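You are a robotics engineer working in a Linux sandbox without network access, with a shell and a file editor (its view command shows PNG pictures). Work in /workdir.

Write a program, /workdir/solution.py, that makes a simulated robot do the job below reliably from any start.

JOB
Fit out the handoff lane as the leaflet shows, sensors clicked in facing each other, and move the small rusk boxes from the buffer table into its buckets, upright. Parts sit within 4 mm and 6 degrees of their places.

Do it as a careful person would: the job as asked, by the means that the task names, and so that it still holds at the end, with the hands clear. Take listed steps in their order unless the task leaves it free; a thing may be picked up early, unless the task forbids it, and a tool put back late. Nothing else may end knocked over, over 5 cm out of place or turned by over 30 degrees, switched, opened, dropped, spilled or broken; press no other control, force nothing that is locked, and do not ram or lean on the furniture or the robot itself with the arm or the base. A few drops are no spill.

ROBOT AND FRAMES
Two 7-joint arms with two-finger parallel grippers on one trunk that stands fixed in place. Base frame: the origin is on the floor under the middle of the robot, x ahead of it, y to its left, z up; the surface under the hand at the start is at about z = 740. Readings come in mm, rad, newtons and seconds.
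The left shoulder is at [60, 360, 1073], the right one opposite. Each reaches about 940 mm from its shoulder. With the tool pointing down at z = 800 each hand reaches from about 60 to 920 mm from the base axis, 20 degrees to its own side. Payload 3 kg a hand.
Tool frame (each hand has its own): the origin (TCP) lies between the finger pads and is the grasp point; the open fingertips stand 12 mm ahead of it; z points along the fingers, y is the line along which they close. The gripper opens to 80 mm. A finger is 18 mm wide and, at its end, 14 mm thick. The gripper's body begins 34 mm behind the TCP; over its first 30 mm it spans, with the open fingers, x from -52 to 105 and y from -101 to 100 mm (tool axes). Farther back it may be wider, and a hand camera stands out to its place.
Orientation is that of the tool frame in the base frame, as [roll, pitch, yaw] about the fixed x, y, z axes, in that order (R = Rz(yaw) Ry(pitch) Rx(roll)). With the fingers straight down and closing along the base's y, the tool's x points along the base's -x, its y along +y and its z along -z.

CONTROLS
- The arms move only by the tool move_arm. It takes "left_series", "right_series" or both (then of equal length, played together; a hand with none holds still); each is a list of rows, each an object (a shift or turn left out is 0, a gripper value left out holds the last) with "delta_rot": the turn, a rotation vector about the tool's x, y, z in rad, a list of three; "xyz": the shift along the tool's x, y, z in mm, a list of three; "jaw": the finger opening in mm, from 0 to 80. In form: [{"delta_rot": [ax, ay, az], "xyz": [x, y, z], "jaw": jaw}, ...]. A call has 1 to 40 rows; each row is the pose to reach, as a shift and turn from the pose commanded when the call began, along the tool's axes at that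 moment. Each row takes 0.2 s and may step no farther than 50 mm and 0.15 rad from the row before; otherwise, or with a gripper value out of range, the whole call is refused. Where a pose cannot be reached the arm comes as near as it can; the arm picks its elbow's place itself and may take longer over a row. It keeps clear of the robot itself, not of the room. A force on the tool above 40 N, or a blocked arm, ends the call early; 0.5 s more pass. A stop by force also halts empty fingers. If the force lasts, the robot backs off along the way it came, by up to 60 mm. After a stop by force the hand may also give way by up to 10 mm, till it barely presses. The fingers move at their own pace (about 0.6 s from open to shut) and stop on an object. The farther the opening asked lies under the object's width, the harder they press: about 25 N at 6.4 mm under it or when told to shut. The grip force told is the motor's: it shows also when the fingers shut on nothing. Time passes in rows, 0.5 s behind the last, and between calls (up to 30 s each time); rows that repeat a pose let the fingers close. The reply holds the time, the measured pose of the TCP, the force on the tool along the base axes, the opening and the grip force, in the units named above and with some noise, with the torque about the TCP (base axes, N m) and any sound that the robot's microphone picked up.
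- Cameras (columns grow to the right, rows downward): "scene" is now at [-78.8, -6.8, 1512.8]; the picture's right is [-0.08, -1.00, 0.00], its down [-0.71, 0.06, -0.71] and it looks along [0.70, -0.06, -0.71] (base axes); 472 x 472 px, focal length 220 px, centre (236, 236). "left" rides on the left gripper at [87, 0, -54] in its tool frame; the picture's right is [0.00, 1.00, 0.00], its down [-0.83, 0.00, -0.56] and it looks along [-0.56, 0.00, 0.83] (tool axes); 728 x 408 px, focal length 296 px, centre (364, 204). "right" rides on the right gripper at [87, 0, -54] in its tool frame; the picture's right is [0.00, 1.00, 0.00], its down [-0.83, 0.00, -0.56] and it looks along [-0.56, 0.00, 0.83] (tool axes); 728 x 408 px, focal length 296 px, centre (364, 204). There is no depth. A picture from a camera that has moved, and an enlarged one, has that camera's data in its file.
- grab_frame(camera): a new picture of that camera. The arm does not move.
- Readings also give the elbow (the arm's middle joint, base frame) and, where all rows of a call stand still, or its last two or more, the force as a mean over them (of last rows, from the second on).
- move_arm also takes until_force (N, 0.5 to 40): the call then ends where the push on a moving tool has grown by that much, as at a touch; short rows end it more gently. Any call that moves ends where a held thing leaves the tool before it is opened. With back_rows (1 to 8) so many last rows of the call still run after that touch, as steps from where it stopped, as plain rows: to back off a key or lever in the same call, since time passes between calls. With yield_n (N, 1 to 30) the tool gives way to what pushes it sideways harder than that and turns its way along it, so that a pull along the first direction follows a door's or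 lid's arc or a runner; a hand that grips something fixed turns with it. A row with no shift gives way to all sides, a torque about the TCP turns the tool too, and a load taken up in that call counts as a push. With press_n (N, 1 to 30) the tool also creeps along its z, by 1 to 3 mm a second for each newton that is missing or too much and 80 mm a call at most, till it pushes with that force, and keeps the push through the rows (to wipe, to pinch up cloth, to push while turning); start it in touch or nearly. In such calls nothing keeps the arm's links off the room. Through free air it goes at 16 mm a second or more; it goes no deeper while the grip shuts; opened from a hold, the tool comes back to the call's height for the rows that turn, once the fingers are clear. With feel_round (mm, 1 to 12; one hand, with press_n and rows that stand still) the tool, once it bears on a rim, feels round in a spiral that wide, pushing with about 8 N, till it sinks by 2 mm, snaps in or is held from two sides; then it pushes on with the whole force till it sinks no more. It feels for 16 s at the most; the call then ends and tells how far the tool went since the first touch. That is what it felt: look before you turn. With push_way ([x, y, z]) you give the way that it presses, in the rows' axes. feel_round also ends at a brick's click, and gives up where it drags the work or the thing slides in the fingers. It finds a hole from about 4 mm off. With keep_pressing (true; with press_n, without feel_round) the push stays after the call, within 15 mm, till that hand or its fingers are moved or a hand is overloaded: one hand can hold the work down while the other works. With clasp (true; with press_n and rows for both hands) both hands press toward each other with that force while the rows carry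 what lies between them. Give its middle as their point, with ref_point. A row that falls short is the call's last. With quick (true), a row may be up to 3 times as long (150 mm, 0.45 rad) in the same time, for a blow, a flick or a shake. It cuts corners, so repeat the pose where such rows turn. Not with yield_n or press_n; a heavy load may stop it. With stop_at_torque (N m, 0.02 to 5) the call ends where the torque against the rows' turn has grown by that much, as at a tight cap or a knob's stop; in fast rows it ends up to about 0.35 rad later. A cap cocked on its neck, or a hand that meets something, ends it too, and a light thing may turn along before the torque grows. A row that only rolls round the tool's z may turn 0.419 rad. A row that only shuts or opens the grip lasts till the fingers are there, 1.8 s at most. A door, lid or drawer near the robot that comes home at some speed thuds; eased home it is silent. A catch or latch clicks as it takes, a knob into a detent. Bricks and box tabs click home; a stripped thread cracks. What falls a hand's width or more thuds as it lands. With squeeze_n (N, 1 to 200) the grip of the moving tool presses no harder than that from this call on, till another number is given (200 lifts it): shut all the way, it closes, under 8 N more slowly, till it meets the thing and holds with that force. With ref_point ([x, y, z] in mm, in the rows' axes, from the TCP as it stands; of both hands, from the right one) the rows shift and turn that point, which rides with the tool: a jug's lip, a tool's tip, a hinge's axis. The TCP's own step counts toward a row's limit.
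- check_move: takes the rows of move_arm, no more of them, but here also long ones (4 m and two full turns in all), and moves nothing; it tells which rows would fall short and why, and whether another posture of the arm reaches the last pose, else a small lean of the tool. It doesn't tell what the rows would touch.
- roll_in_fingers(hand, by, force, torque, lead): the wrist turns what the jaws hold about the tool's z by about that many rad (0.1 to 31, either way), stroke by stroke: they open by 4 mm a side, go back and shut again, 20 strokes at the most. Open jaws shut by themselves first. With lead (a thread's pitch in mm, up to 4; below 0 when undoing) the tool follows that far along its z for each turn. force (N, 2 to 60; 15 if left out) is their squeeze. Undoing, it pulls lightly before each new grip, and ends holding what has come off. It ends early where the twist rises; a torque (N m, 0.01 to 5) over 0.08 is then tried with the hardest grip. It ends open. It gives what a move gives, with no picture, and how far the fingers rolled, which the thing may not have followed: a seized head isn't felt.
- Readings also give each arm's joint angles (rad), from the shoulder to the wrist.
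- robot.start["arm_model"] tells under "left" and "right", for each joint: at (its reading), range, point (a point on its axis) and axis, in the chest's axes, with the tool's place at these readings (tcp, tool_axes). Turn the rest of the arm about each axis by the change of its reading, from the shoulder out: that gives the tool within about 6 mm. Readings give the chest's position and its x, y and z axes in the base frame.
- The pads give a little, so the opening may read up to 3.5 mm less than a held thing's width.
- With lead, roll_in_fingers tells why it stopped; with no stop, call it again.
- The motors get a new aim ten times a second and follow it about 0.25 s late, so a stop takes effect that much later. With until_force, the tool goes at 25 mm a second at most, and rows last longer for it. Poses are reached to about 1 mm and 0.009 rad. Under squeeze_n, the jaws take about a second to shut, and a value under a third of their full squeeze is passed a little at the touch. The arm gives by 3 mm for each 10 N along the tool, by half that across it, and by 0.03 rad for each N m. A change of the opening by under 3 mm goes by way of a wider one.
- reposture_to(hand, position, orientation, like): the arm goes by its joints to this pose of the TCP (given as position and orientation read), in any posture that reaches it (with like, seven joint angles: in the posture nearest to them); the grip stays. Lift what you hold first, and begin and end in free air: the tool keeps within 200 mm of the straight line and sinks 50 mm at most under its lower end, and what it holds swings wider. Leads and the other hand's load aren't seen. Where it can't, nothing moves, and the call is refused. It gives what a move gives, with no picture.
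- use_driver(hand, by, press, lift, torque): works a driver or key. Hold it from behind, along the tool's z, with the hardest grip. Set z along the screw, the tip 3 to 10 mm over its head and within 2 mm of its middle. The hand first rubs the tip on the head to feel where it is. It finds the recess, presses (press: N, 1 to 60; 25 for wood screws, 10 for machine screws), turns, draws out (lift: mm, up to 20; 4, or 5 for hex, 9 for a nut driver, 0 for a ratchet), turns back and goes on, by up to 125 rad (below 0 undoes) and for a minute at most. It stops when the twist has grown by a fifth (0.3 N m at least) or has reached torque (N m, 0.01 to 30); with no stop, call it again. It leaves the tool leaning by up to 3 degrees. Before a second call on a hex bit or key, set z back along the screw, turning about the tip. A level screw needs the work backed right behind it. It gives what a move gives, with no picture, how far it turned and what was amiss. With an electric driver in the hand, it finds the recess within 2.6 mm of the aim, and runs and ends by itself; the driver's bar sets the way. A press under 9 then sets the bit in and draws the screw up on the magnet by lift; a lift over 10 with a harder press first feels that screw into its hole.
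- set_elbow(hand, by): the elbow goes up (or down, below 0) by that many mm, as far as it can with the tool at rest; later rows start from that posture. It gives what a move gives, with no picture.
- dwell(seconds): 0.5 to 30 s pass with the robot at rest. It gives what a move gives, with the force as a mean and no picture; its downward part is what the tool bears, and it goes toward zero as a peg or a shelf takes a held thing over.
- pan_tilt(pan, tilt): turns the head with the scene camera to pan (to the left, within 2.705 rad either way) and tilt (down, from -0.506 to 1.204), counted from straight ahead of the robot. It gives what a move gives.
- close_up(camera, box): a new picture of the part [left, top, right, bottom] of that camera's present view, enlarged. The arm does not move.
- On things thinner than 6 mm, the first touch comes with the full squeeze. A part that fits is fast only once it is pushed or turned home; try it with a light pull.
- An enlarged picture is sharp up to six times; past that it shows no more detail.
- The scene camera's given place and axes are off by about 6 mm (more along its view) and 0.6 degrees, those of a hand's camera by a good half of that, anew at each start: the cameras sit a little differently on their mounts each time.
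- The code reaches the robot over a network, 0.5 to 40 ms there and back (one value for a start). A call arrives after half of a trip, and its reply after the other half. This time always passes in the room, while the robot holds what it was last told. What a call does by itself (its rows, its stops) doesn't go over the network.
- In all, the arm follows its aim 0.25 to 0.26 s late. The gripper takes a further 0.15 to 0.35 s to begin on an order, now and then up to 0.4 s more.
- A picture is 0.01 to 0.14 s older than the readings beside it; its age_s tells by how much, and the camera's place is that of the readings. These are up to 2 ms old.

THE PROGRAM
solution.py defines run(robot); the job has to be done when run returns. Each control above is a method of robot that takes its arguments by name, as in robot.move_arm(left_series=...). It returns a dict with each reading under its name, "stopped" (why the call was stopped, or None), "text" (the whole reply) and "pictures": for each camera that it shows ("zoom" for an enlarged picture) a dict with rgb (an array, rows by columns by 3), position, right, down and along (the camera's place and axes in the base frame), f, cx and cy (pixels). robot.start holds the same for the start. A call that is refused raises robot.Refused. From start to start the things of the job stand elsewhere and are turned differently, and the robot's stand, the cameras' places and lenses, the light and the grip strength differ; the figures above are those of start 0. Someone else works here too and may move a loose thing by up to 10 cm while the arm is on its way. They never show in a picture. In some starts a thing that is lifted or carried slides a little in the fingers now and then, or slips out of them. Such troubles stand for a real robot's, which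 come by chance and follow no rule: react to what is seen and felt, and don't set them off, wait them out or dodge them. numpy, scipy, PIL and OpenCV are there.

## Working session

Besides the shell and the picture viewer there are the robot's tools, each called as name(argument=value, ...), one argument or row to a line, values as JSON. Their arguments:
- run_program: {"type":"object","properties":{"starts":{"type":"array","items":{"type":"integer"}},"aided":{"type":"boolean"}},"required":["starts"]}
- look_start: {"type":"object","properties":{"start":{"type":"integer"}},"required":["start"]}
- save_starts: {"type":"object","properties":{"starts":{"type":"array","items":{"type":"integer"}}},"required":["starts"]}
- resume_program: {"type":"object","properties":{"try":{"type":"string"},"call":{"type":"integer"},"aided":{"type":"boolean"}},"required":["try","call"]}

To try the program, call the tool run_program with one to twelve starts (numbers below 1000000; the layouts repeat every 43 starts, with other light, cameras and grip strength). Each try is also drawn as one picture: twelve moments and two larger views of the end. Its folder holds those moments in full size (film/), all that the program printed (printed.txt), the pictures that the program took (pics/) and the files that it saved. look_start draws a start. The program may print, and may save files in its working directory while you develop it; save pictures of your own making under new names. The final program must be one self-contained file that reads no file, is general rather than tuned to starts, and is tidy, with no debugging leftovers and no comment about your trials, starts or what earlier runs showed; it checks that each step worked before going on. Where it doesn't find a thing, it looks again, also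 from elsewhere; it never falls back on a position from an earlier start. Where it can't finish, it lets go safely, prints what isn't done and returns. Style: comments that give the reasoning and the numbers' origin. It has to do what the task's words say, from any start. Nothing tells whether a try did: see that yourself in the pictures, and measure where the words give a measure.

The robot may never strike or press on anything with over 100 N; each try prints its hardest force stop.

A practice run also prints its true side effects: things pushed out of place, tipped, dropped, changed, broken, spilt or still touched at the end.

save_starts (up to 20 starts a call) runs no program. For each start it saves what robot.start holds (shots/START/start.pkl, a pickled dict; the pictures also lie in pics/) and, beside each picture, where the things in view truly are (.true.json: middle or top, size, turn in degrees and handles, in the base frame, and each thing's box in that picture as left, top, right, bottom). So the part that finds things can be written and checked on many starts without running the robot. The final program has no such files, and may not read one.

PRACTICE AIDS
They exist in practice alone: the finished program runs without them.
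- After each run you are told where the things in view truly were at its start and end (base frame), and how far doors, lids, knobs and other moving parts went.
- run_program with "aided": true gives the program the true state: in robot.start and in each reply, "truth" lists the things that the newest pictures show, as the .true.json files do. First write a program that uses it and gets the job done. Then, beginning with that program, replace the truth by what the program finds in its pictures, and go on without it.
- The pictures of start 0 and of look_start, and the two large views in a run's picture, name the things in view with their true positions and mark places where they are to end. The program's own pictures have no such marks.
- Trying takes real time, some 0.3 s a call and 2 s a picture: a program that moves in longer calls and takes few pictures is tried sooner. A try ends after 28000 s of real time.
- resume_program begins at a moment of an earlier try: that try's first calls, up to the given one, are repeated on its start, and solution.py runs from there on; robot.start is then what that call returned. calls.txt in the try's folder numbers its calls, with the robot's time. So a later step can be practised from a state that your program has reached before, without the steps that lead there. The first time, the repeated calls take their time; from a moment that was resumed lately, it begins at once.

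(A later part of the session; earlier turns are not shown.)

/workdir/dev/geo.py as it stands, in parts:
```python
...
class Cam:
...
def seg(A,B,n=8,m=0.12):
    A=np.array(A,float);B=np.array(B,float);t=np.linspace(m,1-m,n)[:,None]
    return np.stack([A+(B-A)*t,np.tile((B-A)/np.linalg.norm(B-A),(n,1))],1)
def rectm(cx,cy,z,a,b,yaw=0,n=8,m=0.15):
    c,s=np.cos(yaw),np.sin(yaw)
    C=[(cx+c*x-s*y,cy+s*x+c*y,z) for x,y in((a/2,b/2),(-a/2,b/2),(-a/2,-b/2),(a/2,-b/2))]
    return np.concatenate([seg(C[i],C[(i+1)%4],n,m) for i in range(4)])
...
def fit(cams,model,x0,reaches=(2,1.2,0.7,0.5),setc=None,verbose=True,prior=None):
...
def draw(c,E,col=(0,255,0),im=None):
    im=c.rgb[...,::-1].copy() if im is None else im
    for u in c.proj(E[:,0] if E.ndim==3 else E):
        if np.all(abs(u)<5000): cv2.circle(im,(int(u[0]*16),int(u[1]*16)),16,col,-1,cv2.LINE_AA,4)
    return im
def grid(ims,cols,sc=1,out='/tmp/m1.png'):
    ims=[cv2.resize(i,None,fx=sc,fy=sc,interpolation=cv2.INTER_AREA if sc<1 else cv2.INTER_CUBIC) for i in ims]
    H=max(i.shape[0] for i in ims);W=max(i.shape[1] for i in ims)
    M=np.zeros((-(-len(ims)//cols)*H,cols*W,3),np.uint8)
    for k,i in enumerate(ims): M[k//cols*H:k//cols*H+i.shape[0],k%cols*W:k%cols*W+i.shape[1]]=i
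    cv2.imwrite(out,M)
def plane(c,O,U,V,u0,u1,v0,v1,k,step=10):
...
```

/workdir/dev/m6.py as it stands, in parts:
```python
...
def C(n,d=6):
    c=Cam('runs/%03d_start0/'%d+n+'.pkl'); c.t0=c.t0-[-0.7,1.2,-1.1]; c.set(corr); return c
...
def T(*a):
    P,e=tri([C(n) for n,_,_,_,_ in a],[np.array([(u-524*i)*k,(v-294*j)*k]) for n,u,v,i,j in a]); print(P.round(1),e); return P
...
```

View /tmp/m1.png

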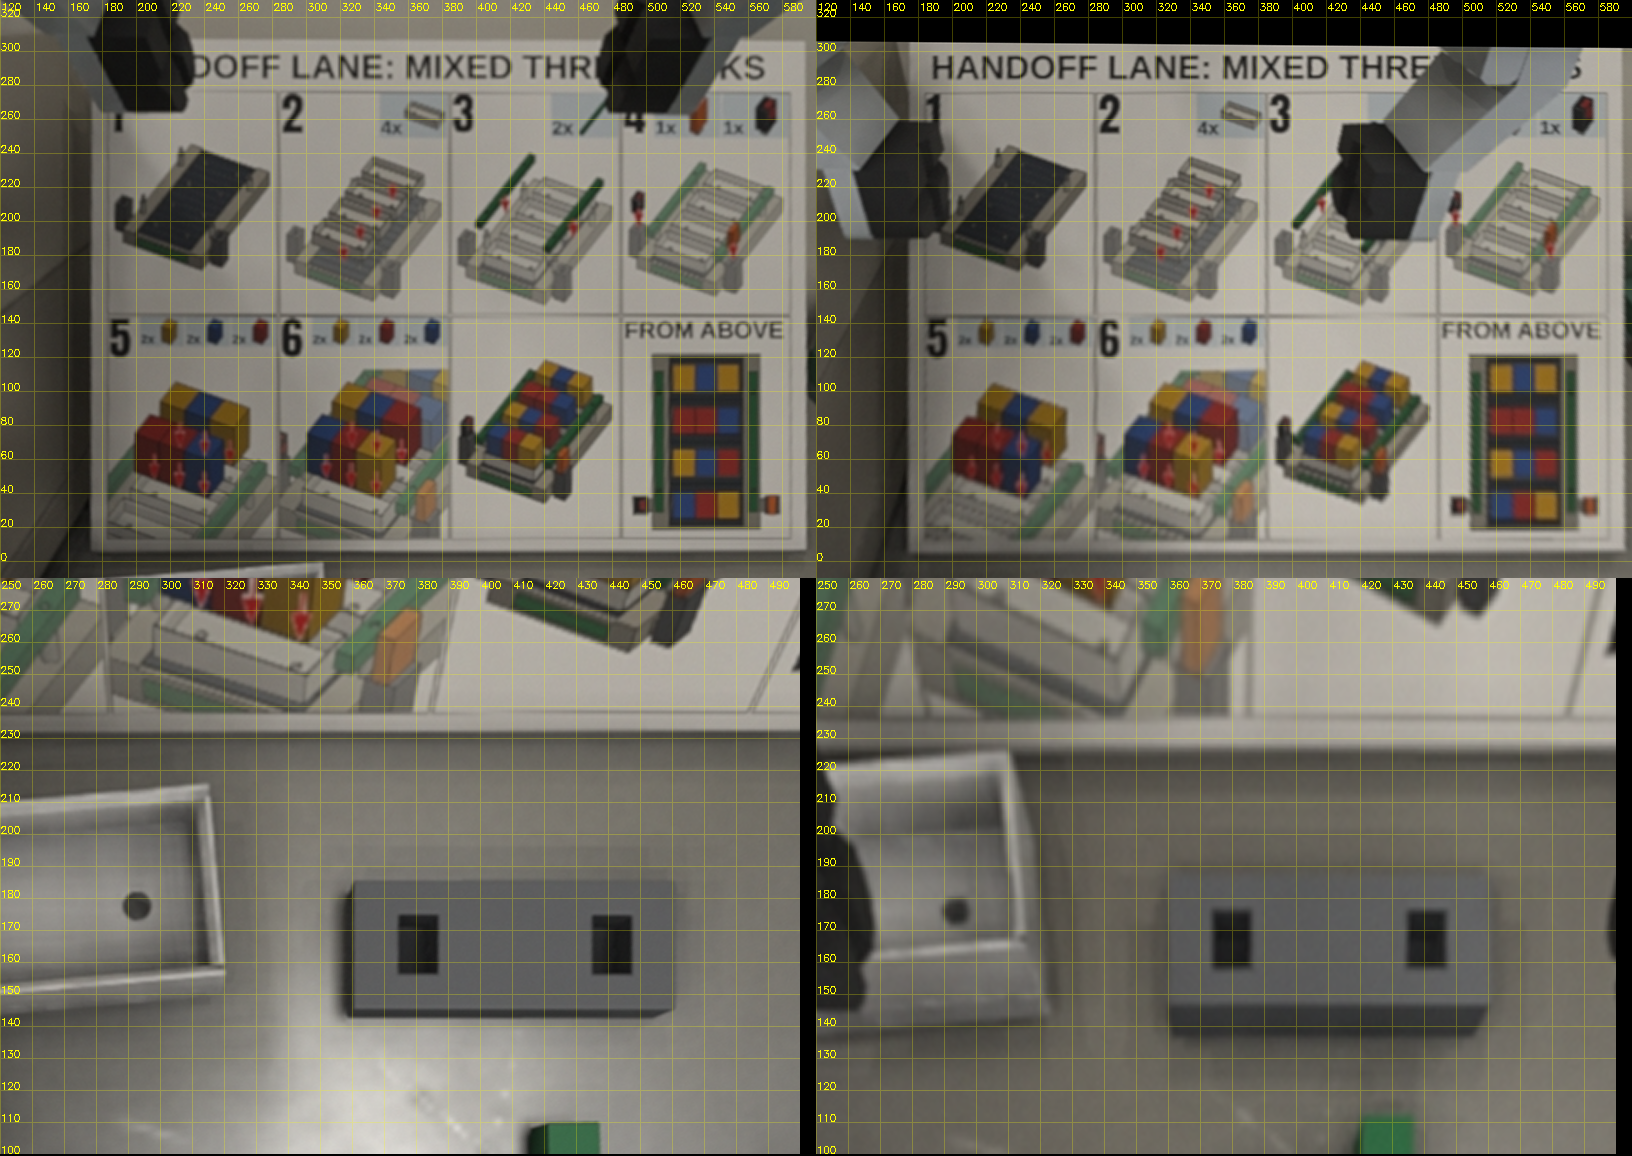

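```bash
cd /workdir; cat >> dev/geo.py <<'EOF'
def cub(c,R,t,lo,hi,n=6,mode='vis',rad=0):
    "edges of a cuboid; the set is fixed by camera c's first call"
    lo=np.array(lo,float);hi=np.array(hi,float); e=R.T@(c.t-t); out=[]
    for ax in range(3):
        a,b=(ax+1)%3,(ax+2)%3
        for sa in(0,1):
            for sb in(0,1):
                A=np.zeros(3);A[a]=(lo,hi)[sa][a];A[b]=(lo,hi)[sb][b]
                fa=(e[a]-A[a])*(2*sa-1)>0; fb=(e[b]-A[b])*(2*sb-1)>0
                ok=(fa!=fb) if mode=='sil' else (fa or fb)
                if rad:
                    v=e-A; v[ax]=0; nn=np.zeros(3); nn[a],nn[b]=-v[b],v[a]; nn/=np.linalg.norm(nn)
                    dd=np.zeros(3);dd[a]=2*sa-1;dd[b]=2*sb-1
                    if nn@dd<0: nn=-nn
                    A=A-dd*rad+nn*rad
                B=A.copy();A[ax]=lo[ax];B[ax]=hi[ax]
                E=seg(A,B,n,0.15)@R.T;E[:,0]+=t
                if not ok: E[:,0]=c.t-c.R[:,2]*100
                out.append(E)
    return np.concatenate(out)
EOF
cat > dev/m7.py <<'EOF'
import sys; sys.path.insert(0,'dev')
from m6 import *
import geo
Rz=lambda a:Rot.from_euler('z',a,degrees=True).as_matrix()
def tf(E,R,t): E=E@R.T;E[:,0]+=t;return E
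cams=[C(n) for n in('v1eye','v2eye','v4eye','v5eye','v6eye')]+[C('e4z',7),C('e4z' ,7),C('b1',4),C('c1',4),C('d1',4)]
def m(x,c):
    R=Rz(x[2]);t=np.array([x[0],x[1],0])
    return np.concatenate([cub(c,R,t,[-x[3]/2,-x[4]/2,x[5]],[x[3]/2,x[4]/2,x[6]],mode='sil',rad=1.5),tf(rectm(x[7],0,x[8],x[9],x[10],n=4),R,t)])
x=fit(cams,m,[602,-147,-99,20,28,756,797,5,798,8,18],(3,2,1.2,0.8,0.5));print(x)
def m2(y,c):
    R=Rz(x[2]);t=np.array([x[0],x[1],0])
    return cub(c,R,t,[-y[0]/2,-y[1]/2,740],[y[0]/2,y[1]/2,757],mode='sil')
grid([draw(c,m2([10,16],c),(255,0,255),draw(c,m(x,c))) for c in cams[:6]+cams[7:]],3,.72,'/tmp/m1.png')
def m3(y,c):
    a=np.arange(16)*np.pi/8
    E=np.stack([np.c_[np.full(16,y[0]),y[1]*np.cos(a),y[2]+y[1]*np.sin(a)],np.c_[0*a,-np.sin(a),np.cos(a)]],1)
    return tf(E,Rz(x[2]),np.array([x[0],x[1],0]))
print('lens',fit([cams[i] for i in(1,4,5,8)],m3,[12,9,783],(3,2,1,.5)))
cams=[C(n) for n in('v1ref','v2ref','v5ref')]+[C('e4y',7),C('e3y' ,7),C('b2',4),C('c2',4),C('d2',4)]
def m(x,c):
    R=Rz(x[2]);t=np.array([x[0],x[1],0])
    P=[(x[7],a*x[8]/2,z) for a,z in((1,x[9]),(-1,x[9]),(-1,x[10]),(1,x[10]))]
    return np.concatenate([cub(c,R,t,[-x[3]/2,-x[4]/2,x[5]],[x[3]/2,x[4]/2,x[6]],mode='sil',rad=1.5),tf(np.concatenate([seg(P[i],P[i-1],5) for i in range(4)]),R,t)])
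x=fit(cams,m,[739,-186,180,12,36,756,803,7,30,765,800],(3,2,1.2,0.8,0.5));print(x)
grid([draw(c,m2([10,16],c),(255,0,255),draw(c,m(x,c))) for c in cams],3,.72,'/tmp/m2.png')
EOF
python3 dev/m7.py 2>&1 | grep -v Warn
```

```text
n 442 med 0.086 inl 0.85
[ 602.32 -148.16  -99.38   19.47   29.75  753.84  797.58    5.11  798.22    7.94   17.82]
n 67 med 0.142 inl 0.73
lens [ 11.67   9.51 782.52]
n 404 med 0.174 inl 0.63
[ 739.05 -186.1   178.9    13.41   35.74  753.12  803.34    7.26   30.17  763.9   800.46]
```

View /tmp/m1.png

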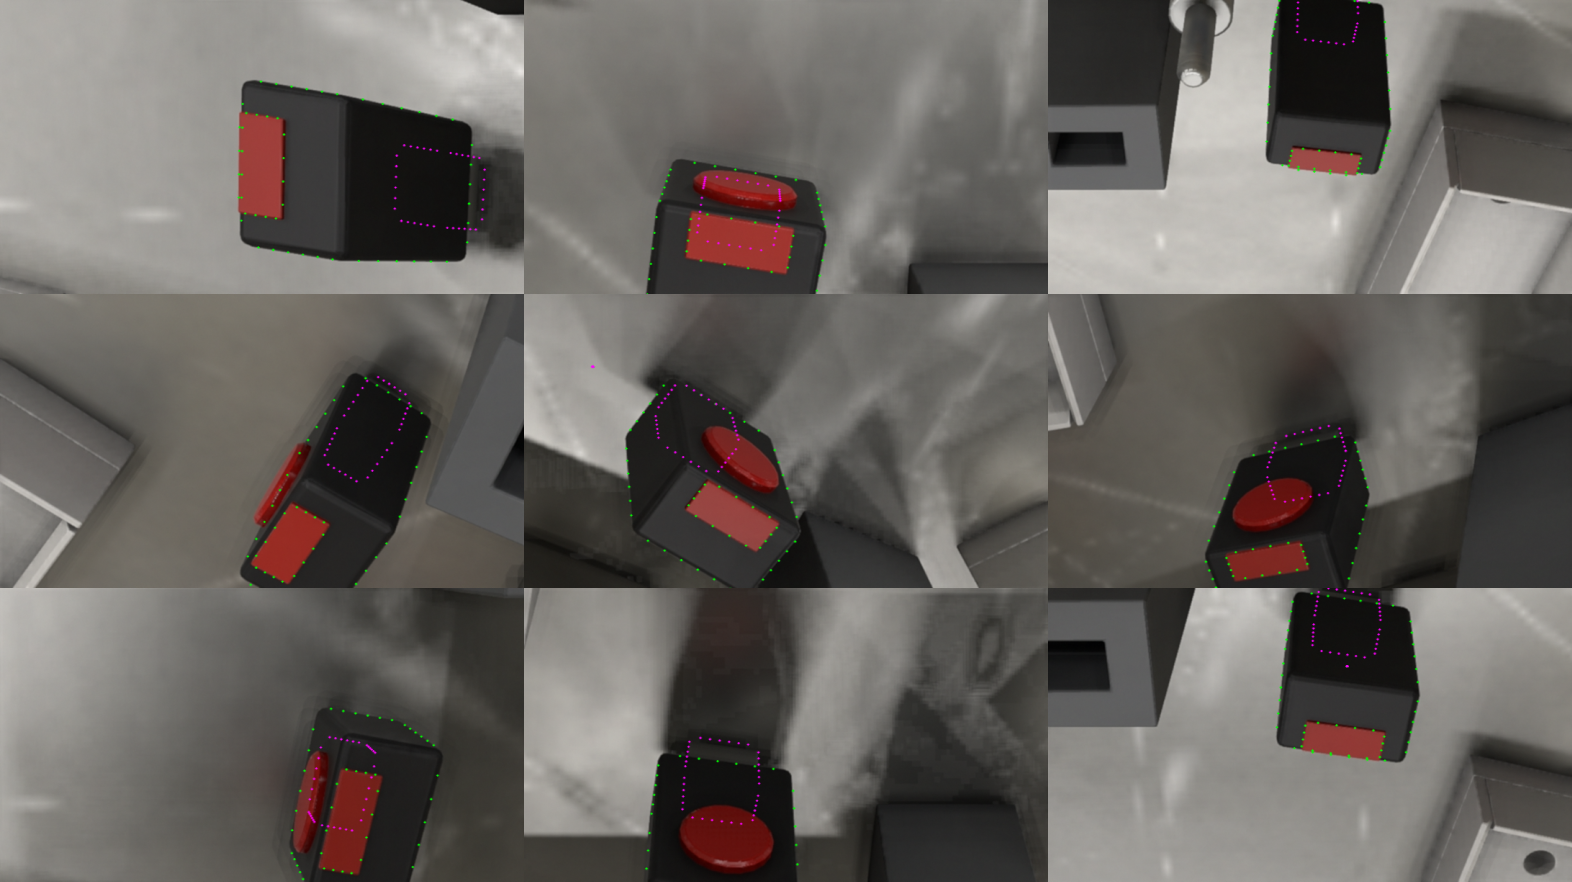

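View /tmp/m2.png

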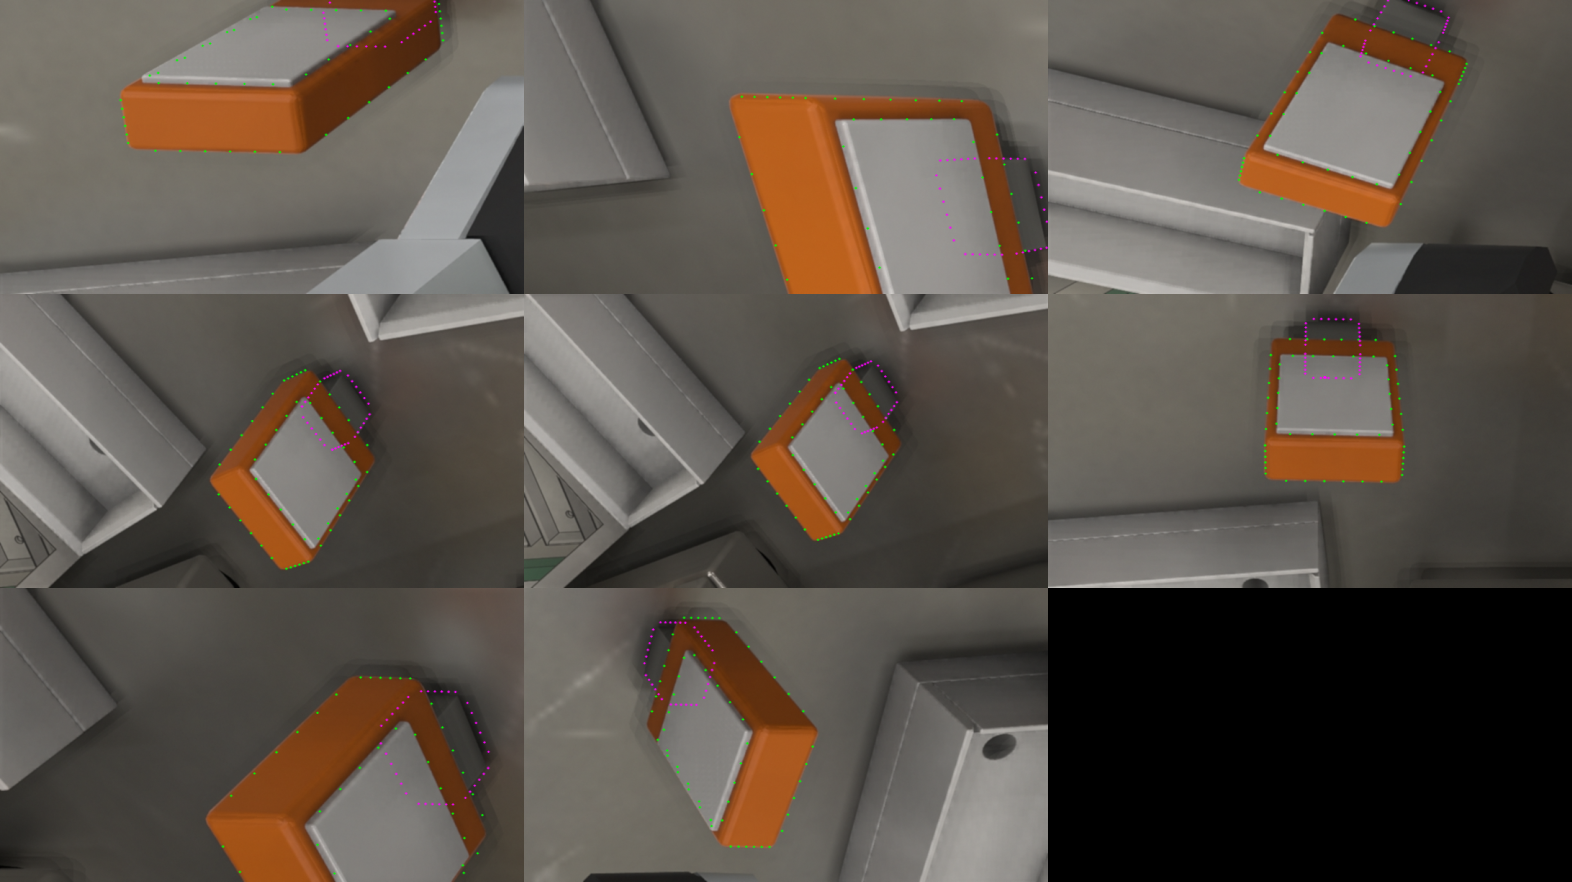

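```bash
cd /workdir; cat > dev/m8.py <<'EOF'
import sys,glob; sys.path.insert(0,'dev')
from m6 import *
s=pickle.load(open('shots/0/start.pkl','rb'))
def fk(h,q):
    m=s['arm_model'][h]; R=np.eye(3);t=np.zeros(3)
    for a,p,d in zip(np.array(m['axis']),np.array(m['point']),np.array(q)-m['at']):
        r=Rot.from_rotvec(a/np.linalg.norm(a)*d).as_matrix(); t=t+R@(p-r@p); R=R@r
    return R@m['tcp']+t+[0,0,1073],R@np.array(m['tool_axes']).T
A=[];B=[]
for f in sorted(glob.glob('runs/006_start0/??.pkl')+glob.glob('runs/007_start0/h?.pkl')+glob.glob('runs/007_start0/e?.pkl')):
    c=Cam(f); r=c.p['reading']; h='left' if '/l' in f else 'right'
    p,R=fk(h,r[h+'_joint angles']); Rr=Rot.from_euler('xyz',r[h+'_orientation']).as_matrix()
    print(f[-6:],(p-r[h+'_position']).round(1),Rot.from_matrix(R@Rr.T).magnitude().round(4),r[h+'_joint angles'],r[h+'_elbow'])
    A.append(np.c_[Rr,np.eye(3)*(h=='left'),np.eye(3)*(h=='right')]);B.append(c.t-r[h+'_position'])
x=np.linalg.lstsq(np.vstack(A),np.concatenate(B),rcond=None)[0];print(x,np.std(np.vstack(A)@x-np.concatenate(B)))
grid([plane(Cam('runs/006_start0/'+n+'.pkl'),L+[0,0,780],[0,-1,0],[1,0,0],-480,-140,-220,220,1.5,20) for n in('l3','l4','l5')],3,1,'/tmp/m1.png')
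import matplotlib
EOF
python3 dev/m8.py 2>&1 | tail -40; python3 - <<'EOF'
import pickle,cv2,numpy as np
ims=[]
for i in range(12):
    s=pickle.load(open(f'/workdir/shots/{i}/start.pkl','rb'))
    H=np.zeros((128,360))
    for h in('left','right'):
        hsv=cv2.cvtColor(cv2.GaussianBlur(s['pictures'][h]['rgb'],(0,0),1).astype(np.float32)/255,cv2.COLOR_RGB2HSV).reshape(-1,3)
        hsv=hsv[hsv[:,2]>0.12]
        H+=np.histogram2d(hsv[:,1],(hsv[:,0]+30)%360,bins=(128,360),range=((0,1),(0,360)))[0]
    im=cv2.applyColorMap(np.clip(np.log1p(H[::-1,:290])*50,0,255).astype(np.uint8),cv2.COLORMAP_INFERNO)
    im=cv2.resize(im,None,fx=1.8,fy=1.8)
    for d in range(0,260,20): cv2.putText(im,str(d),(int((d+30)*1.8),228),0,0.3,(0,255,0)); im[:,int((d+30)*1.8)]//=2; im[::4,int((d+30)*1.8)]=120
    im[115,::3]=120
    ims.append(im)
cv2.imwrite('/tmp/m2.png',np.vstack([np.hstack(ims[i:i+3]) for i in range(0,12,3)]))
EOF
```

```text
Traceback (most recent call last):
  File "/workdir/dev/m8.py", line 13, in <module>
    print(f[-6:],(p-r[h+'_position']).round(1),Rot.from_matrix(R@Rr.T).magnitude().round(4),r[h+'_joint angles'],r[h+'_elbow'])
                                               ^^^^^^^^^^^^^^^^^^^^^^^^^^^^^^^^^^^^^^^^^
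AttributeError: 'float' object has no attribute 'round'
```

View /tmp/m1.png

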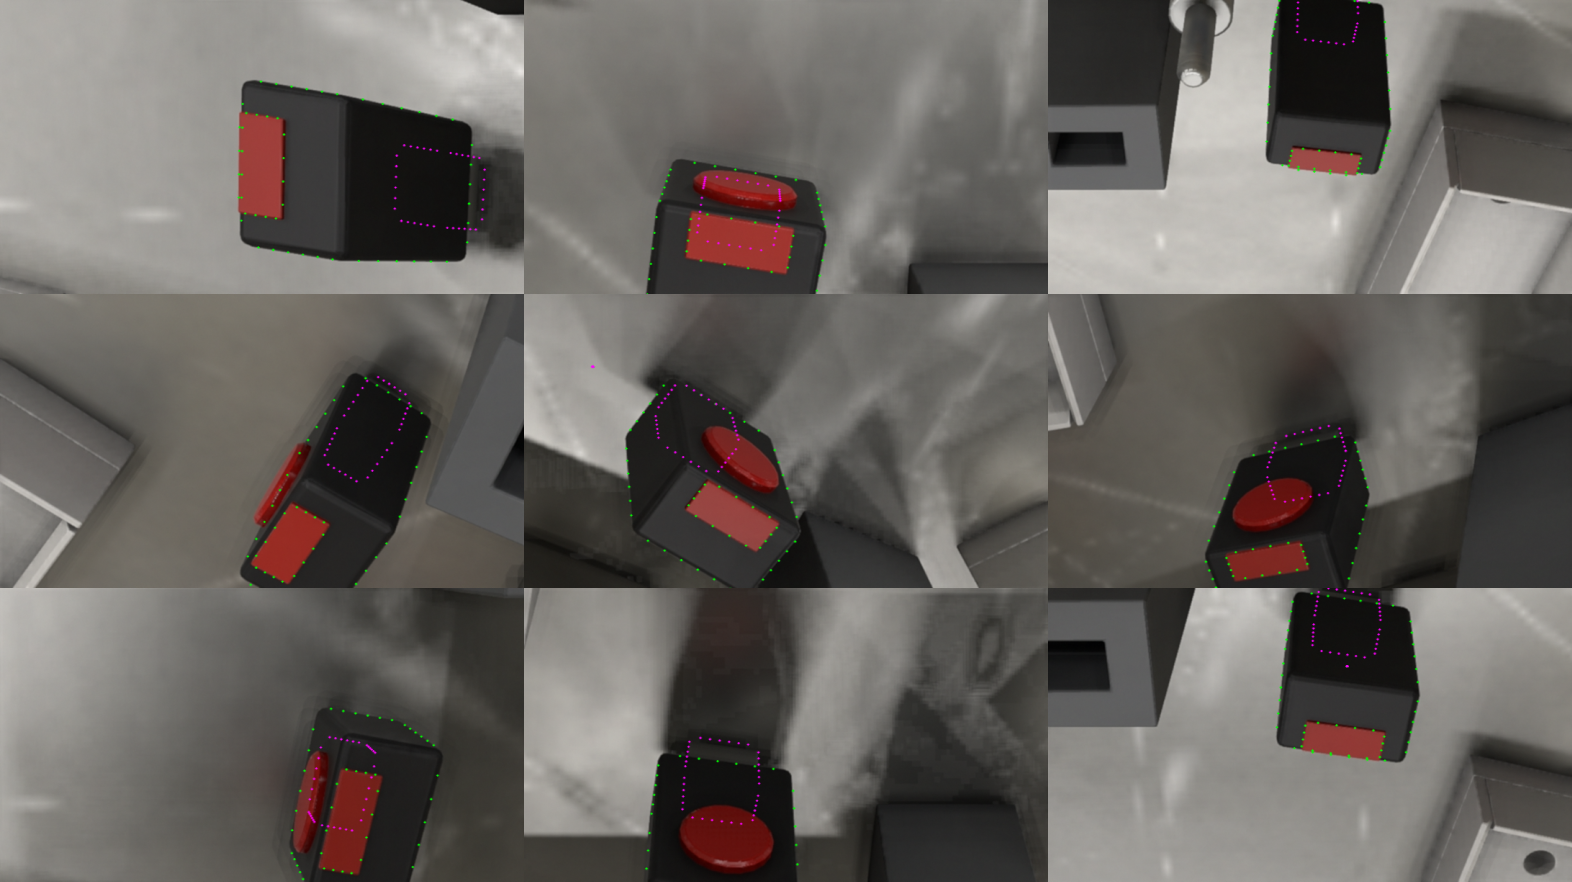

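View /tmp/m2.png

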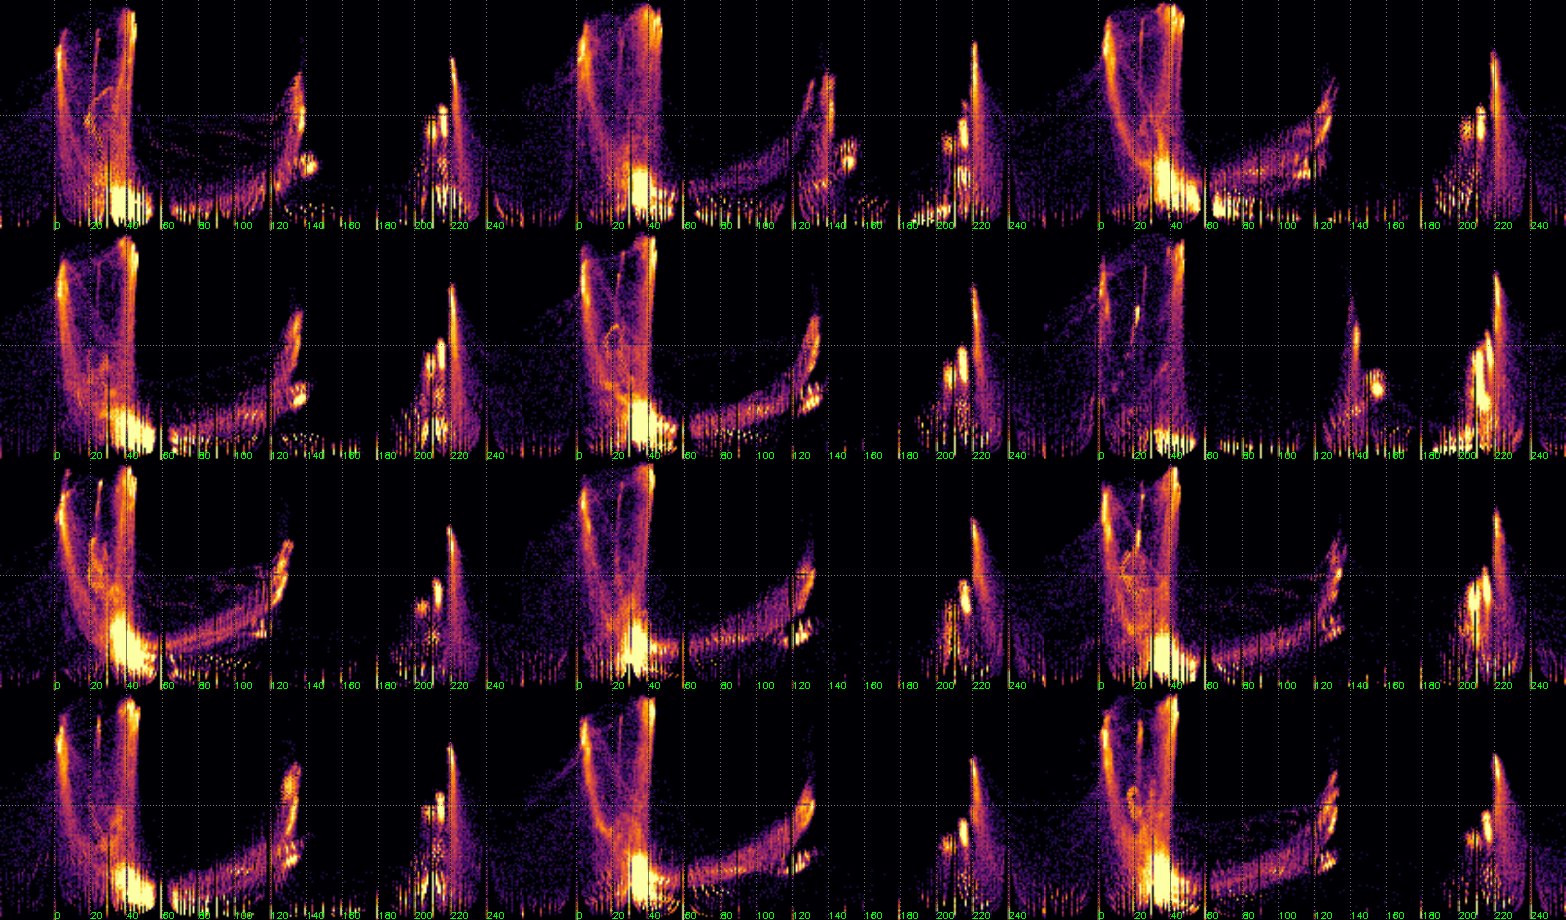

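```bash
cd /workdir; ls; ls dev runs shots; cat dev/base.py; cat dev/geo.py; cat dev/m8.py
```

```text
dev
pics
runs
shots
solution.py
start0
dev:
ba0.py
base.py
geo.py
m1.py
m2.py
m3.py
m4.py
m5.py
m6.py
m7.py
m8.py
mont.py

runs:
002_start1
003_start0
004_start0
005_start0
006_start0
007_start0

shots:
0
1
10
11
2
3
4
5
6
7
8
9
import numpy as np, cv2, pickle
from scipy.spatial.transform import Rotation as Rot
def Rz(a): return Rot.from_euler('z',a).as_matrix()
def Ry(a): return Rot.from_euler('y',a).as_matrix()
DOWN=np.diag([-1.,1,-1])
def down(yaw=0,pitch=0): return Rz(yaw)@DOWN@Ry(pitch)
class Bot:
    def __init__(s,robot):
        s.r=robot; s.last=robot.start; s.cmd={}; s.n=0
        for h in('left','right'): s.sync(h)
    def pose(s,h):
        return np.array(s.last[h+'_position'],float),Rot.from_euler('xyz',s.last[h+'_orientation']).as_matrix()
    def sync(s,h): s.cmd[h]=s.pose(h)
    def go(s,h,p,R=None,jaw=None,step=45,hold=0,**kw):
        p0,R0=s.cmd[h]
        if R is None:R=R0
        p=np.array(p,float)
        d=R0.T@(p-p0); rv=Rot.from_matrix(R0.T@R).as_rotvec()
        n=int(max(1,np.ceil(np.linalg.norm(d)/step),np.ceil(np.linalg.norm(rv)/0.14)))
        rows=[dict(xyz=list(d*(i+1)/n),delta_rot=list(rv*(i+1)/n)) for i in range(n)]
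        rows+=[dict(rows[-1]) for _ in range(hold)]
        if jaw is not None: rows[0]['jaw']=jaw
        s.last=s.r.move_arm(**{h+'_series':rows},**kw)
        s.cmd[h]=(p,R)
        if s.last['stopped']: print('stopped',s.last['stopped']); s.sync(h)
        e=np.linalg.norm(s.pose(h)[0]-p)
        if e>3: print('short',e,[l for l in s.last['text'].split('\n') if 'reach' in l]); s.sync(h)
        return s.last
    def cam(s,h,pos,yaw=0,pitch=0.5934):
        R=down(yaw,pitch); return s.go(h,np.array(pos)-R@np.array([87,0,-54.]),R)
    def snap(s,c,name,box=None):
        o=s.r.grab_frame(camera=c) if box is None else s.r.close_up(camera=c,box=box)
        p=o['pictures'][c if box is None else 'zoom']
        pickle.dump(p,open(name+'.pkl','wb')); cv2.imwrite(name+'.png',p['rgb'][...,::-1]); return p
def box(p,c,w):
    d=np.array(c)-p['position']; z=d@p['along']
    u=p['cx']+p['f']*(d@p['right'])/z; v=p['cy']+p['f']*(d@p['down'])/z
    H,W=p['rgb'].shape[:2]; h=w*H/W
    if not(0<u<W and 0<v<H): return None
    l=np.clip(u-w/2,0,W-w); t=np.clip(v-h/2,0,H-h)
    return [int(l),int(t),int(l+w),int(t+h)]
def S(b,h,name,bx=None):
    o=b.r.grab_frame(camera=h) if bx is None else b.r.close_up(camera=h,box=bx)
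    p=dict(o['pictures'][h if bx is None else 'zoom'])
    p['reading']={k:v for k,v in b.last.items() if k not in('pictures','truth')}
    p['cmd']=b.cmd.get(h)
    pickle.dump(p,open(name+'.pkl','wb')); cv2.imwrite(name+'.png',p['rgb'][...,::-1]); return p
import numpy as np, cv2, pickle
from scipy.spatial.transform import Rotation as Rot
from scipy.optimize import least_squares
class Cam:
    def __init__(s,p,corr=None):
        if isinstance(p,str): p=pickle.load(open(p,'rb'))
        s.p=p; s.rgb=p['rgb']; s.f=p['f']; s.c=np.array([p['cx'],p['cy']])
        R=np.array([p['right'],p['down'],p['along']],float).T
        u,_,vt=np.linalg.svd(R); s.R0=u@vt; s.t0=np.array(p['position'],float)
        s.set(np.zeros(6) if corr is None else corr)
    def set(s,c):
        s.R=s.R0@Rot.from_rotvec(c[3:6]).as_matrix(); s.t=s.t0+s.R0@c[:3]
    def proj(s,P):
        q=(np.asarray(P,float)-s.t)@s.R
        return q[...,:2]/q[...,2:]*s.f+s.c-0.5
    def ray(s,uv):
        uv=np.asarray(uv,float); d=np.concatenate([(uv+0.5-s.c)/s.f,np.ones(uv.shape[:-1]+(1,))],-1)
        return d@s.R.T
    def onz(s,uv,z):
        d=s.ray(uv); return s.t+d*((z-s.t[2])/d[...,2:])
    def rect(s,z,x0,x1,y0,y1,k=2):
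        xs=np.arange(x1,x0,-1/k); ys=np.arange(y1,y0,-1/k)
        X,Y=np.meshgrid(xs,ys,indexing='ij')
        uv=s.proj(np.stack([X,Y,np.full_like(X,z)],-1)).astype(np.float32)
        return cv2.remap(s.rgb,uv[...,0],uv[...,1],cv2.INTER_CUBIC)
def tri(cams,uvs):
    A=np.zeros((3,3));b=np.zeros(3)
    for c,uv in zip(cams,uvs):
        d=c.ray(uv);d/=np.linalg.norm(d);M=np.eye(3)-np.outer(d,d);A+=M;b+=M@c.t
    P=np.linalg.solve(A,b)
    return P,[round(float(np.linalg.norm(c.proj(P)-uv)),1) for c,uv in zip(cams,uvs)]
from scipy.ndimage import map_coordinates, gaussian_filter1d
def seg(A,B,n=8,m=0.12):
    A=np.array(A,float);B=np.array(B,float);t=np.linspace(m,1-m,n)[:,None]
    return np.stack([A+(B-A)*t,np.tile((B-A)/np.linalg.norm(B-A),(n,1))],1)
def rectm(cx,cy,z,a,b,yaw=0,n=8,m=0.15):
    c,s=np.cos(yaw),np.sin(yaw)
    C=[(cx+c*x-s*y,cy+s*x+c*y,z) for x,y in((a/2,b/2),(-a/2,b/2),(-a/2,-b/2),(a/2,-b/2))]
    return np.concatenate([seg(C[i],C[(i+1)%4],n,m) for i in range(4)])
def circ(cx,cy,z,r,n=16):
    a=np.arange(n)*2*np.pi/n
    return np.stack([np.c_[cx+r*np.cos(a),cy+r*np.sin(a),np.full(n,z)],np.c_[-np.sin(a),np.cos(a),0*a]],1)
def hits(c,E,reach,sig=1.0):
    if not hasattr(c,'g'): c.g=cv2.GaussianBlur(c.rgb.astype(np.float32),(0,0),0.7)
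    uv=c.proj(E[:,0]); t=c.proj(E[:,0]+E[:,1]*0.1)-uv; t/=np.linalg.norm(t,axis=1,keepdims=True)
    n=np.c_[-t[:,1],t[:,0]]; z=(E[:,0]-c.t)@c.R[:,2]; mm=z/c.f
    r=np.maximum(reach/mm,2.0); K=25
    s=np.linspace(-1,1,2*K+1)[None]*(r[:,None]+2)
    pr=0
    for o in(-1.5,0,1.5):
        q=uv[:,None]+n[:,None]*s[...,None]+t[:,None]*o
        pr=pr+cv2.remap(c.g,q[...,0].astype(np.float32),q[...,1].astype(np.float32),cv2.INTER_CUBIC)/3
    g=np.linalg.norm(gaussian_filter1d(pr,1.2,axis=1,order=1),axis=2)/(s[:,1:2]-s[:,:1])
    w=g*np.exp(-0.5*(s/r[:,None])**2)
    k=np.clip(w.argmax(1),1,2*K-1); i=np.arange(len(k))
    a,b,d=g[i,k-1],g[i,k],g[i,k+1]
    off=np.clip(0.5*(a-d)/np.minimum(a-2*b+d,-1e-6),-1,1)
    sp=s[i,k]+off*(s[:,1]-s[:,0])
    H,W=c.rgb.shape[:2]
    ok=(z>20)&(uv[:,0]>r+3)&(uv[:,0]<W-r-3)&(uv[:,1]>r+3)&(uv[:,1]<H-r-3)&(b>2.5)&(k>1)&(k<2*K-1)
    return uv+n*sp[:,None],n,mm,ok
def fit(cams,model,x0,reaches=(2,1.2,0.7,0.5),setc=None,verbose=True,prior=None):
    x=np.array(x0,float)
    for reach in reaches:
        if setc: setc(x)
        H=[hits(c,model(x,c),reach) for c in cams]
        def res(x):
            if setc: setc(x)
            r=[(((c.proj(model(x,c)[:,0])-h[0])*h[1]).sum(1)*h[2])[h[3]] for c,h in zip(cams,H)]
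            return np.concatenate(r+[(x-x0)*(1e-3 if prior is None else prior)])
        r=least_squares(res,x,loss='cauchy',f_scale=reach/4,x_scale='jac'); x=r.x
    e=res(x)
    if verbose: print('n',len(e),'med',np.median(abs(e)).round(3),'inl',(abs(e)<0.25).mean().round(2))
    return x
def draw(c,E,col=(0,255,0),im=None):
    im=c.rgb[...,::-1].copy() if im is None else im
    for u in c.proj(E[:,0] if E.ndim==3 else E):
        if np.all(abs(u)<5000): cv2.circle(im,(int(u[0]*16),int(u[1]*16)),16,col,-1,cv2.LINE_AA,4)
    return im
def grid(ims,cols,sc=1,out='/tmp/m1.png'):
    ims=[cv2.resize(i,None,fx=sc,fy=sc,interpolation=cv2.INTER_AREA if sc<1 else cv2.INTER_CUBIC) for i in ims]
    H=max(i.shape[0] for i in ims);W=max(i.shape[1] for i in ims)
    M=np.zeros((-(-len(ims)//cols)*H,cols*W,3),np.uint8)
    for k,i in enumerate(ims): M[k//cols*H:k//cols*H+i.shape[0],k%cols*W:k%cols*W+i.shape[1]]=i
    cv2.imwrite(out,M)
def plane(c,O,U,V,u0,u1,v0,v1,k,step=10):
    "picture of the plane O+uU+vV; u to the right, v up; with labelled ticks"
    us=np.arange(u0,u1,1/k);vs=np.arange(v1,v0,-1/k)
    P=np.array(O,float)+us[None,:,None]*np.array(U,float)+vs[:,None,None]*np.array(V,float)
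    uv=c.proj(P).astype(np.float32)
    im=cv2.remap(c.rgb,uv[...,0],uv[...,1],cv2.INTER_CUBIC)[...,::-1].copy()
    ov=im.copy()
    for u in np.arange(np.ceil(u0/step)*step,u1,step):
        x=int(round((u-u0)*k)); cv2.line(ov,(x,0),(x,len(vs)),(0,255,255),1); cv2.putText(im,'%d'%u,(x+1,10),0,0.33,(0,255,255),1);cv2.putText(ov,'%d'%u,(x+1,10),0,0.33,(0,255,255),1)
    for v in np.arange(np.ceil(v0/step)*step,v1,step):
        y=int(round((v1-v)*k)); cv2.line(ov,(0,y),(len(us),y),(0,255,255),1); cv2.putText(im,'%d'%v,(0,y-1),0,0.33,(0,255,255),1);cv2.putText(ov,'%d'%v,(0,y-1),0,0.33,(0,255,255),1)
    return cv2.addWeighted(im,0.75,ov,0.25,0)
def cub(c,R,t,lo,hi,n=6,mode='vis',rad=0):
    "edges of a cuboid; the set is fixed by camera c's first call"
    lo=np.array(lo,float);hi=np.array(hi,float); e=R.T@(c.t-t); out=[]
    for ax in range(3):
        a,b=(ax+1)%3,(ax+2)%3
        for sa in(0,1):
            for sb in(0,1):
                A=np.zeros(3);A[a]=(lo,hi)[sa][a];A[b]=(lo,hi)[sb][b]
                fa=(e[a]-A[a])*(2*sa-1)>0; fb=(e[b]-A[b])*(2*sb-1)>0
                ok=(fa!=fb) if mode=='sil' else (fa or fb)
                if rad:
                    v=e-A; v[ax]=0; nn=np.zeros(3); nn[a],nn[b]=-v[b],v[a]; nn/=np.linalg.norm(nn)
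                    dd=np.zeros(3);dd[a]=2*sa-1;dd[b]=2*sb-1
                    if nn@dd<0: nn=-nn
                    A=A-dd*rad+nn*rad
                B=A.copy();A[ax]=lo[ax];B[ax]=hi[ax]
                E=seg(A,B,n,0.15)@R.T;E[:,0]+=t
                if not ok: E[:,0]=c.t-c.R[:,2]*100
                out.append(E)
    return np.concatenate(out)
import sys,glob; sys.path.insert(0,'dev')
from m6 import *
s=pickle.load(open('shots/0/start.pkl','rb'))
def fk(h,q):
    m=s['arm_model'][h]; R=np.eye(3);t=np.zeros(3)
    for a,p,d in zip(np.array(m['axis']),np.array(m['point']),np.array(q)-m['at']):
        r=Rot.from_rotvec(a/np.linalg.norm(a)*d).as_matrix(); t=t+R@(p-r@p); R=R@r
    return R@m['tcp']+t+[0,0,1073],R@np.array(m['tool_axes']).T
A=[];B=[]
for f in sorted(glob.glob('runs/006_start0/??.pkl')+glob.glob('runs/007_start0/h?.pkl')+glob.glob('runs/007_start0/e?.pkl')):
    c=Cam(f); r=c.p['reading']; h='left' if '/l' in f else 'right'
    p,R=fk(h,r[h+'_joint angles']); Rr=Rot.from_euler('xyz',r[h+'_orientation']).as_matrix()
    print(f[-6:],(p-r[h+'_position']).round(1),Rot.from_matrix(R@Rr.T).magnitude().round(4),r[h+'_joint angles'],r[h+'_elbow'])
    A.append(np.c_[Rr,np.eye(3)*(h=='left'),np.eye(3)*(h=='right')]);B.append(c.t-r[h+'_position'])
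x=np.linalg.lstsq(np.vstack(A),np.concatenate(B),rcond=None)[0];print(x,np.std(np.vstack(A)@x-np.concatenate(B)))
grid([plane(Cam('runs/006_start0/'+n+'.pkl'),L+[0,0,780],[0,-1,0],[1,0,0],-480,-140,-220,220,1.5,20) for n in('l3','l4','l5')],3,1,'/tmp/m1.png')
import matplotlib
```

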